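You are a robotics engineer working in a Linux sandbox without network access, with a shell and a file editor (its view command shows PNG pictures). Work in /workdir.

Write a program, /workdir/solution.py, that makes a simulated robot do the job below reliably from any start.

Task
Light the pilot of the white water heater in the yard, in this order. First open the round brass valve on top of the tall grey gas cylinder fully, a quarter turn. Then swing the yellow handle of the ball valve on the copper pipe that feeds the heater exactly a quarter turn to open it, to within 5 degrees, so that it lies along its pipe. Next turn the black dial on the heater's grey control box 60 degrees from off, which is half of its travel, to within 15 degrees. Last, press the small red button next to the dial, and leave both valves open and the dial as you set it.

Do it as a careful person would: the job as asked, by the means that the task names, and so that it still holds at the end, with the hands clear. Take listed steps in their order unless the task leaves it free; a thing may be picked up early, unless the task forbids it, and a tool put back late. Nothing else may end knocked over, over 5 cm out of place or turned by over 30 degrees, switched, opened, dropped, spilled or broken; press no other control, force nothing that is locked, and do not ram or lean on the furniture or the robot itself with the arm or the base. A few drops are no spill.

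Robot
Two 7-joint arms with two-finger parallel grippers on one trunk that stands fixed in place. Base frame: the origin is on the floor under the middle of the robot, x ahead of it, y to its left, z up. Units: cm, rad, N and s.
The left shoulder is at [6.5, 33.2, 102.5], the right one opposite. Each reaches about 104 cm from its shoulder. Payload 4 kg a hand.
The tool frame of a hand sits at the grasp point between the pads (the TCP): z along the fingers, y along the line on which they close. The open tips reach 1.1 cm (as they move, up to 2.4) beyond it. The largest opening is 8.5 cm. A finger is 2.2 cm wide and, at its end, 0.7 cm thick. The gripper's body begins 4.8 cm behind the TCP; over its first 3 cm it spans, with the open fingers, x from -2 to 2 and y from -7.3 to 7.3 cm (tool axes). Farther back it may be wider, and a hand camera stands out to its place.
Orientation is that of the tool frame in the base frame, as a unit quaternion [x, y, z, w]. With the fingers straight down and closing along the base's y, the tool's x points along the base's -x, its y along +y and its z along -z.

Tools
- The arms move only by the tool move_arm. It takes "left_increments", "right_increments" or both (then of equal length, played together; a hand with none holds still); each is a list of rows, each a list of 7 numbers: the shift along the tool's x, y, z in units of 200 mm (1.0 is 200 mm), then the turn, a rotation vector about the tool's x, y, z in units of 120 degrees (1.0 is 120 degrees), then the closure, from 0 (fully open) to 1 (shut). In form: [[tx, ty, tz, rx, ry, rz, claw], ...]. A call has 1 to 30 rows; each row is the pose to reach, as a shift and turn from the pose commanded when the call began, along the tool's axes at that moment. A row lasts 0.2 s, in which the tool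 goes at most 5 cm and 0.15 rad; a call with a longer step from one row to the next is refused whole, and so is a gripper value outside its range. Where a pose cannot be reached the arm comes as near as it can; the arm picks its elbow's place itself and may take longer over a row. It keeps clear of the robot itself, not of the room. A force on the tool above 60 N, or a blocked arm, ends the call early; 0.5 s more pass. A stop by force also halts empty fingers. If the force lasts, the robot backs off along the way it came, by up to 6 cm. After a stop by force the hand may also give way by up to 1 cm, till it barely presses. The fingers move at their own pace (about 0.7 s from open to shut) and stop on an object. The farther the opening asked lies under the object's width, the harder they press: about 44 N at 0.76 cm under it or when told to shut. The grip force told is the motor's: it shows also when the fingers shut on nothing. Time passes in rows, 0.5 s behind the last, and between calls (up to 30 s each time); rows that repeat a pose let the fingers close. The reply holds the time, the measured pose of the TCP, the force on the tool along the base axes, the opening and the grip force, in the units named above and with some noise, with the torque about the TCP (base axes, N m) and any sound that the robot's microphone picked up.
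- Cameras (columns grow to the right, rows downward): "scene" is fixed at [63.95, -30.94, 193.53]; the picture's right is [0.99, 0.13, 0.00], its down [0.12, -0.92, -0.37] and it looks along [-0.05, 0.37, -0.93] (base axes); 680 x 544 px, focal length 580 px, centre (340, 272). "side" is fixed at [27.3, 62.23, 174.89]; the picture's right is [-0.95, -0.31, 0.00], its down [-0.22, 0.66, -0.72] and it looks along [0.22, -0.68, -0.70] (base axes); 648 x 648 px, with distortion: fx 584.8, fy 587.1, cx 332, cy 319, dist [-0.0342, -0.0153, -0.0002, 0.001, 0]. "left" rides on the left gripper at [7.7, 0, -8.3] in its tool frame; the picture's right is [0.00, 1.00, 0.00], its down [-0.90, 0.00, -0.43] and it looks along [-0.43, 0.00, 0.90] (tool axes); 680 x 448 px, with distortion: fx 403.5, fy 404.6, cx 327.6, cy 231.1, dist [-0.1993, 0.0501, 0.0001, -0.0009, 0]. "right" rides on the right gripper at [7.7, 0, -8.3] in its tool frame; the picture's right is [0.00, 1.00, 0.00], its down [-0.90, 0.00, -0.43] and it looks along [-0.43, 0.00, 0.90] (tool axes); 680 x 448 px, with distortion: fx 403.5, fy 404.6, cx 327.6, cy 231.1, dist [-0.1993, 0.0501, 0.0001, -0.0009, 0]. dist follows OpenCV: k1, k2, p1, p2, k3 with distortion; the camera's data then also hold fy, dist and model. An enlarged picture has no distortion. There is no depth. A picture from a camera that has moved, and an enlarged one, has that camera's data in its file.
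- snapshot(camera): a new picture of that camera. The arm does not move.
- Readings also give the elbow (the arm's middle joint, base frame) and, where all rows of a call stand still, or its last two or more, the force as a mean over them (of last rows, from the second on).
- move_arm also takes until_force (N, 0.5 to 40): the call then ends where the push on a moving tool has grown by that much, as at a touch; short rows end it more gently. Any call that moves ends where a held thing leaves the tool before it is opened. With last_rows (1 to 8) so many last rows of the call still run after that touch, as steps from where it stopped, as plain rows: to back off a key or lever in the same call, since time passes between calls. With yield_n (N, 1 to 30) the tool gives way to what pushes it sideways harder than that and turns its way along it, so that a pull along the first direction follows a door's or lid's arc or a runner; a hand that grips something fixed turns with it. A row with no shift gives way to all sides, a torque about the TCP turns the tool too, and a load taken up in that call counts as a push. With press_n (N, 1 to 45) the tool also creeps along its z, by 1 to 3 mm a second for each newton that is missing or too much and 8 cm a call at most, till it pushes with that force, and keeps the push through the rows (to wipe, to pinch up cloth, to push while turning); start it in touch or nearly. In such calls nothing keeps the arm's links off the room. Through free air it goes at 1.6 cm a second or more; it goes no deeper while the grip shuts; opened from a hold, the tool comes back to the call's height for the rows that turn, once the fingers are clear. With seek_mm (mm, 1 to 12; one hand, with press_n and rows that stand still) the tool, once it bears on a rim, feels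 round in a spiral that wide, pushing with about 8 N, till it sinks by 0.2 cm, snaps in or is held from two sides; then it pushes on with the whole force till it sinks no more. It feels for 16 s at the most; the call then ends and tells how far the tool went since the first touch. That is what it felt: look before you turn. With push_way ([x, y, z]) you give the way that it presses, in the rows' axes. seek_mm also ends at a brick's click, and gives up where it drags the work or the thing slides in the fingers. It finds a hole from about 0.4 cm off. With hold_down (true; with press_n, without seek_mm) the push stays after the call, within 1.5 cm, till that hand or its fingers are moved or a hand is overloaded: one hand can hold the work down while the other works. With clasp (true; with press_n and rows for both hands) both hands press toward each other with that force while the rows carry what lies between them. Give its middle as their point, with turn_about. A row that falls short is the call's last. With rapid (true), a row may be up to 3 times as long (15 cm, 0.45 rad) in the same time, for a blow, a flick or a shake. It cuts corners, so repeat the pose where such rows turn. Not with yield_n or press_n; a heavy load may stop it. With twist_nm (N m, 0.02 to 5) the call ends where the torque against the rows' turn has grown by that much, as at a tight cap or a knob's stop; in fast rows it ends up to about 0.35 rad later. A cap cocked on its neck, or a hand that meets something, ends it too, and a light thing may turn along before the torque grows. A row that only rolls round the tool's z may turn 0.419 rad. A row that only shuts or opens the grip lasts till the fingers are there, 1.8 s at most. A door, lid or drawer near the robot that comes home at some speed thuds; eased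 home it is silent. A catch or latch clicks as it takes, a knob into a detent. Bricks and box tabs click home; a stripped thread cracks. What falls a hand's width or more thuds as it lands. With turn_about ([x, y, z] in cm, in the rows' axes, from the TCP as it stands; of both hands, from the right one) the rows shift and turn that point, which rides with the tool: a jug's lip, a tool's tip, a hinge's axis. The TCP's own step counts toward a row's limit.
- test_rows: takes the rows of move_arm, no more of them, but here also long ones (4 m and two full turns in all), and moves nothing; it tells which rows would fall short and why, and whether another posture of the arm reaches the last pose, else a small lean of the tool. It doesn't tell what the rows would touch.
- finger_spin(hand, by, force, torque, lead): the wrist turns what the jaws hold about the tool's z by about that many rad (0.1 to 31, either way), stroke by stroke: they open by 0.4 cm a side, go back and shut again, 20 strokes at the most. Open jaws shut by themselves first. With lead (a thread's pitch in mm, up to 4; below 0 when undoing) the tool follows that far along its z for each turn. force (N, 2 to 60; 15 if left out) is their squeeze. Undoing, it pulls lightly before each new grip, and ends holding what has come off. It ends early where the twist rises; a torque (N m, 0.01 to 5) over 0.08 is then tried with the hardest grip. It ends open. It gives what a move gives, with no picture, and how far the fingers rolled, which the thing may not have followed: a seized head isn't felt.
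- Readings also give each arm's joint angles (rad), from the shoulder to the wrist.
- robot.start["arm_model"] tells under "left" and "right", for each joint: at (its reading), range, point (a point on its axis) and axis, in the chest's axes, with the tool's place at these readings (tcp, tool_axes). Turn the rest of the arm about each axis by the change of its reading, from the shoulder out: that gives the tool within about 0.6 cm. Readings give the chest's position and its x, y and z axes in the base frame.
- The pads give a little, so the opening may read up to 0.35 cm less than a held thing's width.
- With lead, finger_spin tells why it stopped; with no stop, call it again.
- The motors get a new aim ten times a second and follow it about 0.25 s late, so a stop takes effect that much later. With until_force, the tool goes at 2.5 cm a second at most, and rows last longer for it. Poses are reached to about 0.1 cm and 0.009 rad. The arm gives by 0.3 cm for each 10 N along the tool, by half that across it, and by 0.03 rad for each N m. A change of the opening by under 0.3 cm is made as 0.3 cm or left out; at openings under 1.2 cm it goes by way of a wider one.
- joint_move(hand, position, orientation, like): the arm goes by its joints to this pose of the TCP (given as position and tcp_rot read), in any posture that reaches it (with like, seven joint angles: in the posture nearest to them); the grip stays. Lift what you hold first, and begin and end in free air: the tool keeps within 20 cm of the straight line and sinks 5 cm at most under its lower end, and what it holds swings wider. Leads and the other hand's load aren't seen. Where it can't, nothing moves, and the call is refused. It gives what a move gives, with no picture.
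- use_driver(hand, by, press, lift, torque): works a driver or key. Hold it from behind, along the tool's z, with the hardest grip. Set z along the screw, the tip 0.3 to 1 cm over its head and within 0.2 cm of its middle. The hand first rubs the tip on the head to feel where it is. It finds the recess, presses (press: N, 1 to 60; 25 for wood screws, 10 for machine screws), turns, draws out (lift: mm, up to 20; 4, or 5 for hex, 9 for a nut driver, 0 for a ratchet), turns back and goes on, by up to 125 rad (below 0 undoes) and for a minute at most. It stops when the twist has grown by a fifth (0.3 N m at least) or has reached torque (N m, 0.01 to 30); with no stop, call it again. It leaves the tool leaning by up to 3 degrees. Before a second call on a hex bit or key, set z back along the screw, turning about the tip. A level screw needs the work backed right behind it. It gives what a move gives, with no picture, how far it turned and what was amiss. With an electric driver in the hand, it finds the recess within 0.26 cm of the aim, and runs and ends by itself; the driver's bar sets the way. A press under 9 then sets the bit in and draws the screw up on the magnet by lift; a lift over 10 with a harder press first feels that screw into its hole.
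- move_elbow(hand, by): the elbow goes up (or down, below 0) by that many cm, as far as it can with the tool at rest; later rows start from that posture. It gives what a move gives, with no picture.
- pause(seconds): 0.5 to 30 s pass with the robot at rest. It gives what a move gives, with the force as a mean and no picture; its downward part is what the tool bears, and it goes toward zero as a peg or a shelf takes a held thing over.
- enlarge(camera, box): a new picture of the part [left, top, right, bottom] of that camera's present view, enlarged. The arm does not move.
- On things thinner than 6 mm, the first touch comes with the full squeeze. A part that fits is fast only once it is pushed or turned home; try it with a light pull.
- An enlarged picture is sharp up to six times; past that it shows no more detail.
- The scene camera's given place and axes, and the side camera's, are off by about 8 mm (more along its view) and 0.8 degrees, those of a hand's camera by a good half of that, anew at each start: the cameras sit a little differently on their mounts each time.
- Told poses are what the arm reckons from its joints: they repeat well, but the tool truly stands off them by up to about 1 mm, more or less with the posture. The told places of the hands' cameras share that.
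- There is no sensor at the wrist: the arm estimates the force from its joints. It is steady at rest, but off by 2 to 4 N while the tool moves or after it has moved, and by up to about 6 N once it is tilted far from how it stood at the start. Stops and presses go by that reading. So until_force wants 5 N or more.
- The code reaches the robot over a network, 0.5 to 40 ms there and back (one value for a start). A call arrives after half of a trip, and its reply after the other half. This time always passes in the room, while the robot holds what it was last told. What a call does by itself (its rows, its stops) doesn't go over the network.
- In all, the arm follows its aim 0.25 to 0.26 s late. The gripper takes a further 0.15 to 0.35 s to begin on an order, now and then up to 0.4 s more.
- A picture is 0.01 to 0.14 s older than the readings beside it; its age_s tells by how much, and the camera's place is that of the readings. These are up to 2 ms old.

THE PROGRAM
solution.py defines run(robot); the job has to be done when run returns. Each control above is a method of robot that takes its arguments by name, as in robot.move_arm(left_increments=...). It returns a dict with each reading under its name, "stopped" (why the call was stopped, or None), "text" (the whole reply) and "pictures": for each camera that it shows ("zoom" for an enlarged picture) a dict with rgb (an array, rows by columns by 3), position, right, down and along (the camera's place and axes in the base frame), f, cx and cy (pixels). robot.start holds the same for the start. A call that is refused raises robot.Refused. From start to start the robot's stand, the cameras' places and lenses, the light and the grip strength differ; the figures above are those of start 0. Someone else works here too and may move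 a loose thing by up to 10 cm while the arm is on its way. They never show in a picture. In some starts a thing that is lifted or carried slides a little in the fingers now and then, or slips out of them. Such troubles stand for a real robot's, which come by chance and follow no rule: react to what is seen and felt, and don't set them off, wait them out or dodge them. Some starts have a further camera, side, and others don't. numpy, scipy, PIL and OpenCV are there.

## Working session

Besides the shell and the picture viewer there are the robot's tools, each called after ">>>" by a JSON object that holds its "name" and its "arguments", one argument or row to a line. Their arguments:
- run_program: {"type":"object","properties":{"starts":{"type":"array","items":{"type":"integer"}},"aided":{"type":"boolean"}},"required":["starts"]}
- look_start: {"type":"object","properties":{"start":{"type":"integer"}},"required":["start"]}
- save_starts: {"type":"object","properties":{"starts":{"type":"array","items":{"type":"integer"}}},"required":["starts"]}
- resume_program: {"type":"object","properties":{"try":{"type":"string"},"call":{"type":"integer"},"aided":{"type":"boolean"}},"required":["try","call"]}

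Start 0 reads:
time: 0.0
left_position: [29.31, 23.64, 123.06]
left_tcp_rot: [0.0, 1.0, 0.0, 0.0]
left_force: [0.0, 0.0, 0.0]
left_ft_torque: [0.0, 0.0, 0.0]
left_opening: 8.53
left_grasp_force: 0.0
left_joint angles: [1.246, -0.178, 0.661, 1.388, 0.115, 1.894, 2.585]
left_elbow: [4.38, 39.93, 143.99]
right_position: [37.5, -2.61, 123.02]
right_tcp_rot: [-0.001, 1.0, 0.001, 0.001]
right_force: [0.0, 0.0, 0.0]
right_ft_torque: [0.0, 0.0, 0.0]
right_opening: 8.53
right_grasp_force: 0.2
right_joint angles: [0.764, 0.356, 0.002, 0.822, 0.0, 1.962, 2.379]
right_elbow: [16.99, -23.19, 141.91]
chest position: [-0.0, 0.02, 102.48]
chest axes: [[1.0, 0.0, 0.0], [0.0, 1.0, 0.0], [0.0, 0.0, 1.0]]
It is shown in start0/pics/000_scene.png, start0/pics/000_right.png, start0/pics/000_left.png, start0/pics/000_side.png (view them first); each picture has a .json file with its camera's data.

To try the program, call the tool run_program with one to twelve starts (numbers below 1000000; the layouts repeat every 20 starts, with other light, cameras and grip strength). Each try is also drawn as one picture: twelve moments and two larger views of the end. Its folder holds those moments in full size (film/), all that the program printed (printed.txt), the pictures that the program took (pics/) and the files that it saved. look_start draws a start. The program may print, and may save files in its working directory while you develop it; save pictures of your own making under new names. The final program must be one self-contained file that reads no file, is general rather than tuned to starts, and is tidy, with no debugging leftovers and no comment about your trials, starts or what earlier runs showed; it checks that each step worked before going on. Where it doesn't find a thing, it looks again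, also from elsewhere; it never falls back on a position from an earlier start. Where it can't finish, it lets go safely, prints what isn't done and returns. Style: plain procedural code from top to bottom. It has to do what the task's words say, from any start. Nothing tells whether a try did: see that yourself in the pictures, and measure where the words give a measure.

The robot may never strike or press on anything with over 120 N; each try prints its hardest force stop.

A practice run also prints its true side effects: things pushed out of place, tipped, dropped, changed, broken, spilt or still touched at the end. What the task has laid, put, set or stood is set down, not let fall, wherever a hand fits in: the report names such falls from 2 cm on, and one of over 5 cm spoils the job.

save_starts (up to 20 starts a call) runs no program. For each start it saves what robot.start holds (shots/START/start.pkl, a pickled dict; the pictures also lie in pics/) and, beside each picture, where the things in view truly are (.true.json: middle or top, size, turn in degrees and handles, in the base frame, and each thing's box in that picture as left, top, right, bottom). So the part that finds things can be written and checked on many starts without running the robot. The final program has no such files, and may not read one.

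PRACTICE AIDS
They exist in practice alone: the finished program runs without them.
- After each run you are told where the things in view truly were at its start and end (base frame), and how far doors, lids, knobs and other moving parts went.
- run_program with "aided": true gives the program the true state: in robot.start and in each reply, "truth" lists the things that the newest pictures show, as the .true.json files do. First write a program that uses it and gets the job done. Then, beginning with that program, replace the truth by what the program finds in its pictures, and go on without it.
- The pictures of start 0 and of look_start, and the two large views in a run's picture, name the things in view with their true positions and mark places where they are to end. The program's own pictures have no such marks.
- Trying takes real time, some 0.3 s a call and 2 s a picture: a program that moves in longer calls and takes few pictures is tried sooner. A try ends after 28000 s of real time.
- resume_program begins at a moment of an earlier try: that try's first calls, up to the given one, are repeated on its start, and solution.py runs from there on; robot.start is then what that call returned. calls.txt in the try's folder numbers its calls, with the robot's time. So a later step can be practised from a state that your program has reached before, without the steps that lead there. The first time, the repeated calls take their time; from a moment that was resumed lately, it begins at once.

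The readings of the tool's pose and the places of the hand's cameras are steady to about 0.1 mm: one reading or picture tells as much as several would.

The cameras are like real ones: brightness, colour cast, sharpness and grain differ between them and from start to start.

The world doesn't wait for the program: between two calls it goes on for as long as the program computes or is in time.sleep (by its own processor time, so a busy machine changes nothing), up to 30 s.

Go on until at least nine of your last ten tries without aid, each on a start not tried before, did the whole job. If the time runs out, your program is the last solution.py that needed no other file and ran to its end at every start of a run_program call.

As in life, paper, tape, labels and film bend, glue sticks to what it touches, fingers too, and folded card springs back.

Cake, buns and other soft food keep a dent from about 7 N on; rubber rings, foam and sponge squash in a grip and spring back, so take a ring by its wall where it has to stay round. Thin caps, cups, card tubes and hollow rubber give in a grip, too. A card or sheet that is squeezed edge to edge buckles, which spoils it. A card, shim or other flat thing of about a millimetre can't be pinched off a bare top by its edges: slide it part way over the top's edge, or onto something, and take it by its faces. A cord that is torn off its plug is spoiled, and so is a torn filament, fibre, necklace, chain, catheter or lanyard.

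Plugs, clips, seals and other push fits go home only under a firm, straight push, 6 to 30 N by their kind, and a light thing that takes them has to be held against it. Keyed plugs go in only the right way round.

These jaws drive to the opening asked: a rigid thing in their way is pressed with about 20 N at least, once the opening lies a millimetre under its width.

```bash
cd /workdir; ls -laR . | head -50; cat start0/pics/*.json; nproc; python3 -V
```

```text
.:
total 16
drwxr-xr-x  4 agent agent 4096 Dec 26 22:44 .
drwxr-xr-x 22 root  root  4096 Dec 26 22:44 ..
drwxr-xr-x  2 agent agent 4096 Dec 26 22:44 pics
drwxr-xr-x  3 agent agent 4096 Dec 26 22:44 start0

./pics:
total 8
drwxr-xr-x 2 agent agent 4096 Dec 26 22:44 .
drwxr-xr-x 4 agent agent 4096 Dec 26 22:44 ..

./start0:
total 12
drwxr-xr-x 3 agent agent 4096 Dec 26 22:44 .
drwxr-xr-x 4 agent agent 4096 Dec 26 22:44 ..
drwxr-xr-x 2 agent agent 4096 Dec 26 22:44 pics

./start0/pics:
total 1700
drwxr-xr-x 2 agent agent   4096 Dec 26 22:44 .
drwxr-xr-x 3 agent agent   4096 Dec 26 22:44 ..
-rw-r--r-- 1 agent agent    273 Jan  1  1970 000_left.json
-rw-r--r-- 1 agent agent 311729 Jan  1  1970 000_left.png
-rw-r--r-- 1 agent agent    272 Jan  1  1970 000_right.json
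-rw-r--r-- 1 agent agent 304173 Jan  1  1970 000_right.png
-rw-r--r-- 1 agent agent    193 Jan  1  1970 000_scene.json
-rw-r--r-- 1 agent agent 471678 Jan  1  1970 000_scene.png
-rw-r--r-- 1 agent agent    275 Jan  1  1970 000_side.json
-rw-r--r-- 1 agent agent 615583 Jan  1  1970 000_side.png
{"position": [21.56, 23.68, 131.32], "right": [-0.0013, 1.0, -0.0002], "down": [0.9021, 0.0013, 0.4314], "along": [0.4314, 0.0003, -0.9021], "f": 403.5, "cx": 327.6, "cy": 231.1, "fy": 404.6, "dist": [-0.1993, 0.0501, 0.0001, -0.0009, 0], "model": "radial", "age_s": 0.033}{"position": [29.81, -2.55, 131.29], "right": [-0.0014, 1.0, 0.0019], "down": [0.9015, 0.0004, 0.4329], "along": [0.4329, 0.0023, -0.9014], "f": 403.5, "cx": 327.6, "cy": 231.1, "fy": 404.6, "dist": [-0.1993, 0.0501, 0.0001, -0.0009, 0], "model": "radial", "age_s": 0.032}{"position": [63.95, -30.94, 193.53], "right": [0.9913, 0.1319, 0.0], "down": [0.1226, -0.9209, -0.37], "along": [-0.0488, 0.3667, -0.929], "f": 580.3, "cx": 340.0, "cy": 272.0, "age_s": 0.069}{"position": [27.3, 62.23, 174.89], "right": [-0.9513, -0.3081, 0.0], "down": [-0.2152, 0.6645, -0.7156], "along": [0.2205, -0.6808, -0.6985], "f": 584.8, "cx": 332.0, "cy": 319.0, "fy": 587.1, "dist": [-0.0342, -0.0153, -0.0002, 0.001, 0], "model": "radial", "age_s": 0.049}2
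Python 3.13.15
```

View /workdir/start0/pics/000_scene.png

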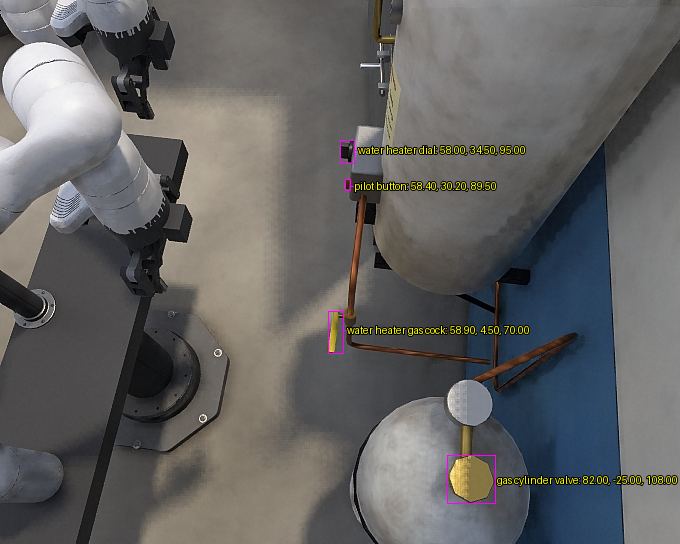

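View /workdir/start0/pics/000_side.png

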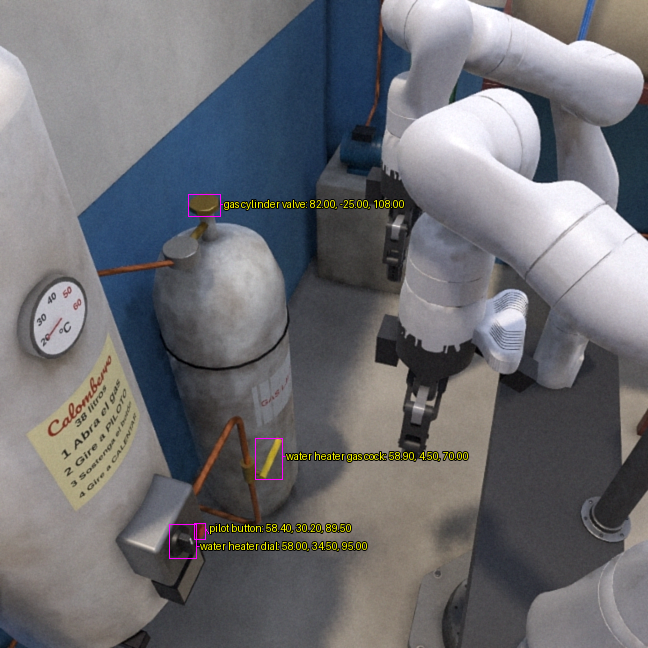

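View /workdir/start0/pics/000_left.png

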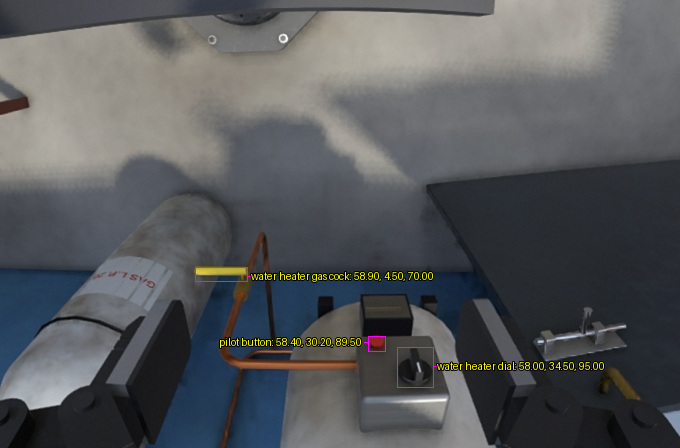

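View /workdir/start0/pics/000_right.png

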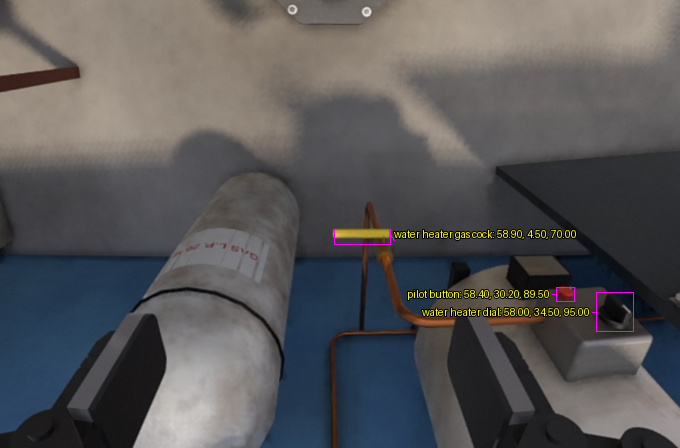

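>>> {"name": "save_starts", "arguments": {
  "starts": [0,1,2,3,4,5,6,7,8,9,10,11,12,13,14,15,16,17,18,19]
}}

```text
shots/0: start.pkl, pics/000_scene.true.json, pics/000_right.true.json, pics/000_left.true.json, pics/000_side.true.json
shots/1: start.pkl, pics/000_scene.true.json, pics/000_right.true.json, pics/000_left.true.json, pics/000_side.true.json
shots/2: start.pkl, pics/000_scene.true.json, pics/000_right.true.json, pics/000_left.true.json, pics/000_side.true.json
shots/3: start.pkl, pics/000_scene.true.json, pics/000_right.true.json, pics/000_left.true.json, pics/000_side.true.json
shots/4: start.pkl, pics/000_scene.true.json, pics/000_right.true.json, pics/000_left.true.json, pics/000_side.true.json
shots/5: start.pkl, pics/000_scene.true.json, pics/000_right.true.json, pics/000_left.true.json, pics/000_side.true.json
shots/6: start.pkl, pics/000_scene.true.json, pics/000_right.true.json, pics/000_left.true.json, pics/000_side.true.json
shots/7: start.pkl, pics/000_scene.true.json, pics/000_right.true.json, pics/000_left.true.json, pics/000_side.true.json
shots/8: start.pkl, pics/000_scene.true.json, pics/000_right.true.json, pics/000_left.true.json, pics/000_side.true.json
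shots/9: start.pkl, pics/000_scene.true.json, pics/000_right.true.json, pics/000_left.true.json, pics/000_side.true.json
shots/10: start.pkl, pics/000_scene.true.json, pics/000_right.true.json, pics/000_left.true.json, pics/000_side.true.json
shots/11: start.pkl, pics/000_scene.true.json, pics/000_right.true.json, pics/000_left.true.json, pics/000_side.true.json
shots/12: start.pkl, pics/000_scene.true.json, pics/000_right.true.json, pics/000_left.true.json, pics/000_side.true.json
shots/13: start.pkl, pics/000_scene.true.json, pics/000_right.true.json, pics/000_left.true.json, pics/000_side.true.json
shots/14: start.pkl, pics/000_scene.true.json, pics/000_right.true.json, pics/000_left.true.json, pics/000_side.true.json
shots/15: start.pkl, pics/000_scene.true.json, pics/000_right.true.json, pics/000_left.true.json, pics/000_side.true.json
shots/16: start.pkl, pics/000_scene.true.json, pics/000_right.true.json, pics/000_left.true.json, pics/000_side.true.json
shots/17: start.pkl, pics/000_scene.true.json, pics/000_right.true.json, pics/000_left.true.json, pics/000_side.true.json
shots/18: start.pkl, pics/000_scene.true.json, pics/000_right.true.json, pics/000_left.true.json, pics/000_side.true.json
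shots/19: start.pkl, pics/000_scene.true.json, pics/000_right.true.json, pics/000_left.true.json, pics/000_side.true.json
```

```bash
cd /workdir; ls shots/0 shots/0/pics; for c in scene left right side; do cat shots/0/pics/000_$c.true.json; echo; done; python3 -c "
import pickle,pprint
s=pickle.load(open('shots/0/start.pkl','rb'))
for k,v in s.items():
    if k=='pictures':
        for c,p in v.items(): print(c,{a:(b if a!='rgb' else b.shape) for a,b in p.items()})
    else: print(k); pprint.pprint(v,width=160)
"
```

```text
shots/0:
pics
start.pkl

shots/0/pics:
000_left.json
000_left.png
000_left.true.json
000_right.json
000_right.png
000_right.true.json
000_scene.json
000_scene.png
000_scene.true.json
000_side.json
000_side.png
000_side.true.json
{"time_s": 0.0, "things": [{"name": "gas cylinder valve", "centre": [82.0, -25.0, 108.0], "handles": [[82.0, -25.0, 108.0]], "moves": "turns", "axis": [0.0, 0.0, 1.0], "pivot": [82.0, -25.0, 107.0], "now": 0.0, "shut_open": [0.0, 90.0], "box": [447, 455, 495, 503]}, {"name": "water heater gas cock", "centre": [58.9, 4.5, 70.0], "handles": [[58.8, 2.5, 70.0]], "moves": "turns", "axis": [-1.0, 0.0, 0.0], "pivot": [62.0, 8.0, 70.0], "now": -0.0, "shut_open": [0.0, 90.0], "box": [328, 311, 343, 353]}, {"name": "water heater dial", "centre": [58.0, 34.5, 95.0], "handles": [[57.3, 34.5, 95.0]], "moves": "turns", "axis": [1.0, 0.0, 0.0], "pivot": [59.0, 34.5, 95.0], "now": -0.0, "shut_open": [0.0, 120.0], "box": [340, 140, 354, 163]}, {"name": "pilot button", "centre": [58.4, 30.2, 89.5], "handles": [[58.0, 30.2, 89.5]], "moves": "slides", "axis": [1.0, 0.0, 0.0], "now": -0.0, "shut_open": [0.0, 0.4], "box": [345, 179, 350, 190]}]}
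{"time_s": 0.0, "things": [{"name": "gas cylinder valve", "centre": [82.0, -25.0, 108.0], "handles": [[82.0, -25.0, 108.0]], "moves": "turns", "axis": [0.0, 0.0, 1.0], "pivot": [82.0, -25.0, 107.0], "now": 0.0, "shut_open": [0.0, 90.0]}, {"name": "water heater gas cock", "centre": [58.9, 4.5, 70.0], "handles": [[58.8, 2.5, 70.0]], "moves": "turns", "axis": [-1.0, 0.0, 0.0], "pivot": [62.0, 8.0, 70.0], "now": -0.0, "shut_open": [0.0, 90.0], "box": [195, 267, 247, 281]}, {"name": "water heater dial", "centre": [58.0, 34.5, 95.0], "handles": [[57.3, 34.5, 95.0]], "moves": "turns", "axis": [1.0, 0.0, 0.0], "pivot": [59.0, 34.5, 95.0], "now": -0.0, "shut_open": [0.0, 120.0], "box": [397, 347, 433, 387]}, {"name": "pilot button", "centre": [58.4, 30.2, 89.5], "handles": [[58.0, 30.2, 89.5]], "moves": "slides", "axis": [1.0, 0.0, 0.0], "now": -0.0, "shut_open": [0.0, 0.4], "box": [368, 336, 385, 351]}]}
{"time_s": 0.0, "things": [{"name": "gas cylinder valve", "centre": [82.0, -25.0, 108.0], "handles": [[82.0, -25.0, 108.0]], "moves": "turns", "axis": [0.0, 0.0, 1.0], "pivot": [82.0, -25.0, 107.0], "now": 0.0, "shut_open": [0.0, 90.0]}, {"name": "water heater gas cock", "centre": [58.9, 4.5, 70.0], "handles": [[58.8, 2.5, 70.0]], "moves": "turns", "axis": [-1.0, 0.0, 0.0], "pivot": [62.0, 8.0, 70.0], "now": -0.0, "shut_open": [0.0, 90.0], "box": [334, 229, 390, 244]}, {"name": "water heater dial", "centre": [58.0, 34.5, 95.0], "handles": [[57.3, 34.5, 95.0]], "moves": "turns", "axis": [1.0, 0.0, 0.0], "pivot": [59.0, 34.5, 95.0], "now": -0.0, "shut_open": [0.0, 120.0], "box": [596, 292, 633, 331]}, {"name": "pilot button", "centre": [58.4, 30.2, 89.5], "handles": [[58.0, 30.2, 89.5]], "moves": "slides", "axis": [1.0, 0.0, 0.0], "now": -0.0, "shut_open": [0.0, 0.4], "box": [556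, 287, 574, 301]}]}
{"time_s": 0.0, "things": [{"name": "gas cylinder valve", "centre": [82.0, -25.0, 108.0], "handles": [[82.0, -25.0, 108.0]], "moves": "turns", "axis": [0.0, 0.0, 1.0], "pivot": [82.0, -25.0, 107.0], "now": 0.0, "shut_open": [0.0, 90.0], "box": [188, 194, 220, 216]}, {"name": "water heater gas cock", "centre": [58.9, 4.5, 70.0], "handles": [[58.8, 2.5, 70.0]], "moves": "turns", "axis": [-1.0, 0.0, 0.0], "pivot": [62.0, 8.0, 70.0], "now": -0.0, "shut_open": [0.0, 90.0], "box": [255, 438, 282, 479]}, {"name": "water heater dial", "centre": [58.0, 34.5, 95.0], "handles": [[57.3, 34.5, 95.0]], "moves": "turns", "axis": [1.0, 0.0, 0.0], "pivot": [59.0, 34.5, 95.0], "now": -0.0, "shut_open": [0.0, 120.0], "box": [169, 524, 196, 558]}, {"name": "pilot button", "centre": [58.4, 30.2, 89.5], "handles": [[58.0, 30.2, 89.5]], "moves": "slides", "axis": [1.0, 0.0, 0.0], "now": -0.0, "shut_open": [0.0, 0.4], "box": [194, 523, 205, 539]}]}
stopped
None
text
('time: 0.0\n'
 'left_position: [29.31, 23.64, 123.06]\n'
 'left_tcp_rot: [0.0, 1.0, 0.0, 0.0]\n'
 'left_force: [0.0, 0.0, 0.0]\n'
 'left_ft_torque: [0.0, 0.0, 0.0]\n'
 'left_opening: 8.53\n'
 'left_grasp_force: 0.0\n'
 'left_joint angles: [1.246, -0.178, 0.661, 1.388, 0.115, 1.894, 2.585]\n'
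 'left_elbow: [4.38, 39.93, 143.99]\n'
 'right_position: [37.5, -2.61, 123.02]\n'
 'right_tcp_rot: [-0.001, 1.0, 0.001, 0.001]\n'
 'right_force: [0.0, 0.0, 0.0]\n'
 'right_ft_torque: [0.0, 0.0, 0.0]\n'
 'right_opening: 8.53\n'
 'right_grasp_force: 0.2\n'
 'right_joint angles: [0.764, 0.356, 0.002, 0.822, 0.0, 1.962, 2.379]\n'
 'right_elbow: [16.99, -23.19, 141.91]\n'
 'chest position: [-0.0, 0.02, 102.48]\n'
 'chest axes: [[1.0, 0.0, 0.0], [0.0, 1.0, 0.0], [0.0, 0.0, 1.0]]')
time
0.0
left_position
[29.31, 23.64, 123.06]
left_tcp_rot
[0.0, 1.0, 0.0, 0.0]
left_force
[0.0, 0.0, 0.0]
left_ft_torque
[0.0, 0.0, 0.0]
left_opening
8.53
left_grasp_force
0.0
left_joint angles
[1.246, -0.178, 0.661, 1.388, 0.115, 1.894, 2.585]
left_elbow
[4.38, 39.93, 143.99]
right_position
[37.5, -2.61, 123.02]
right_tcp_rot
[-0.001, 1.0, 0.001, 0.001]
right_force
[0.0, 0.0, 0.0]
right_ft_torque
[0.0, 0.0, 0.0]
right_opening
8.53
right_grasp_force
0.2
right_joint angles
[0.764, 0.356, 0.002, 0.822, 0.0, 1.962, 2.379]
right_elbow
[16.99, -23.19, 141.91]
chest position
[-0.0, 0.02, 102.48]
chest axes
[[1.0, 0.0, 0.0], [0.0, 1.0, 0.0], [0.0, 0.0, 1.0]]
scene {'position': array([ 63.95, -30.94, 193.53]), 'right': array([0.9913, 0.1319, 0.    ]), 'down': array([ 0.1226, -0.9209, -0.37  ]), 'along': array([-0.0488,  0.3667, -0.929 ]), 'f': 580.3, 'cx': 340.0, 'cy': 272.0, 'age_s': 0.069, 'rgb': (544, 680, 3)}
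right {'position': array([ 29.81,  -2.55, 131.29]), 'right': array([-0.0014,  1.    ,  0.0019]), 'down': array([9.015e-01, 4.000e-04, 4.329e-01]), 'along': array([ 0.4329,  0.0023, -0.9014]), 'f': 403.5, 'cx': 327.6, 'cy': 231.1, 'fy': 404.6, 'dist': array([-1.993e-01,  5.010e-02,  1.000e-04, -9.000e-04,  0.000e+00]), 'model': 'radial', 'age_s': 0.032, 'rgb': (448, 680, 3)}
left {'position': array([ 21.56,  23.68, 131.32]), 'right': array([-1.3e-03,  1.0e+00, -2.0e-04]), 'down': array([0.9021, 0.0013, 0.4314]), 'along': array([ 4.314e-01,  3.000e-04, -9.021e-01]), 'f': 403.5, 'cx': 327.6, 'cy': 231.1, 'fy': 404.6, 'dist': array([-1.993e-01,  5.010e-02,  1.000e-04, -9.000e-04,  0.000e+00]), 'model': 'radial', 'age_s': 0.033, 'rgb': (448, 680, 3)}
side {'position': array([ 27.3 ,  62.23, 174.89]), 'right': array([-0.9513, -0.3081,  0.    ]), 'down': array([-0.2152,  0.6645, -0.7156]), 'along': array([ 0.2205, -0.6808, -0.6985]), 'f': 584.8, 'cx': 332.0, 'cy': 319.0, 'fy': 587.1, 'dist': array([-0.0342, -0.0153, -0.0002,  0.001 ,  0.    ]), 'model': 'radial', 'age_s': 0.049, 'rgb': (648, 648, 3)}
arm_model
{'left': {'at': [1.24686, -0.17872, 0.66148, 1.38701, 0.11537, 1.89421, 2.58448],
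          'axis': [[0.0, 0.0, -1.0],
                   [0.948, 0.3182, 0.0],
                   [-0.0566, 0.1685, 0.9841],
                   [0.5557, 0.8242, -0.1092],
                   [0.8051, -0.5008, 0.3177],
                   [0.5282, 0.8491, 0.0],
                   [-0.0001, 0.0001, -1.0]],
          'point': [[6.0, 33.0, -12.84],
                    [6.51, 33.17, 0.0],
                    [5.92, 36.92, 20.7],
                    [4.38, 39.94, 41.48],
                    [20.81, 28.98, 48.17],
                    [29.33, 23.66, 51.53],
                    [29.32, 23.64, 34.79]],
          'range': [[-3.05433, 3.05433],
                    [-2.19911, 2.19911],
                    [-3.05433, 3.05433],
                    [0.03491, 2.53073],
                    [-3.05433, 3.05433],
                    [-2.04204, 2.04204],
                    [-3.05433, 3.05433]],
          'slides': [False, False, False, False, False, False, False],
          'tcp': [29.32, 23.64, 20.58],
          'tool_axes': [[-1.0, -0.0007, 0.0001], [-0.0007, 1.0, 0.0001], [-0.0001, 0.0001, -1.0]]},
 'right': {'at': [0.76428, 0.3564, 0.00105, 0.82135, -0.00087, 1.9614, 2.37871],
           'axis': [[0.0, 0.0, 1.0],
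                    [-0.6921, 0.7218, 0.0],
                    [-0.2518, -0.2414, -0.9372],
                    [-0.6914, 0.7225, -0.0004],
                    [-0.6673, -0.6387, -0.3831],
                    [-0.6916, 0.7223, 0.0004],
                    [-0.0015, -0.002, 1.0]],
           'point': [[6.0, -33.0, -12.84],
                     [6.37, -33.39, 0.0],
                     [12.11, -28.77, 19.72],
                     [16.97, -23.23, 39.43],
                     [30.43, -9.46, 47.42],
                     [37.49, -2.68, 51.48],
                     [37.5, -2.63, 34.73]],
           'range': [[-3.05433, 3.05433],
                     [-2.19911, 2.19911],
                     [-3.05433, 3.05433],
                     [0.03491, 2.53073],
                     [-3.05433, 3.05433],
                     [-2.04204, 2.04204],
                     [-3.05433, 3.05433]],
           'slides': [False, False, False, False, False, False, False],
           'tcp': [37.52, -2.6, 20.53],
           'tool_axes': [[-1.0, -0.0009, -0.0015], [-0.0009, 1.0, 0.002], [0.0015, 0.002, -1.0]]}}
```

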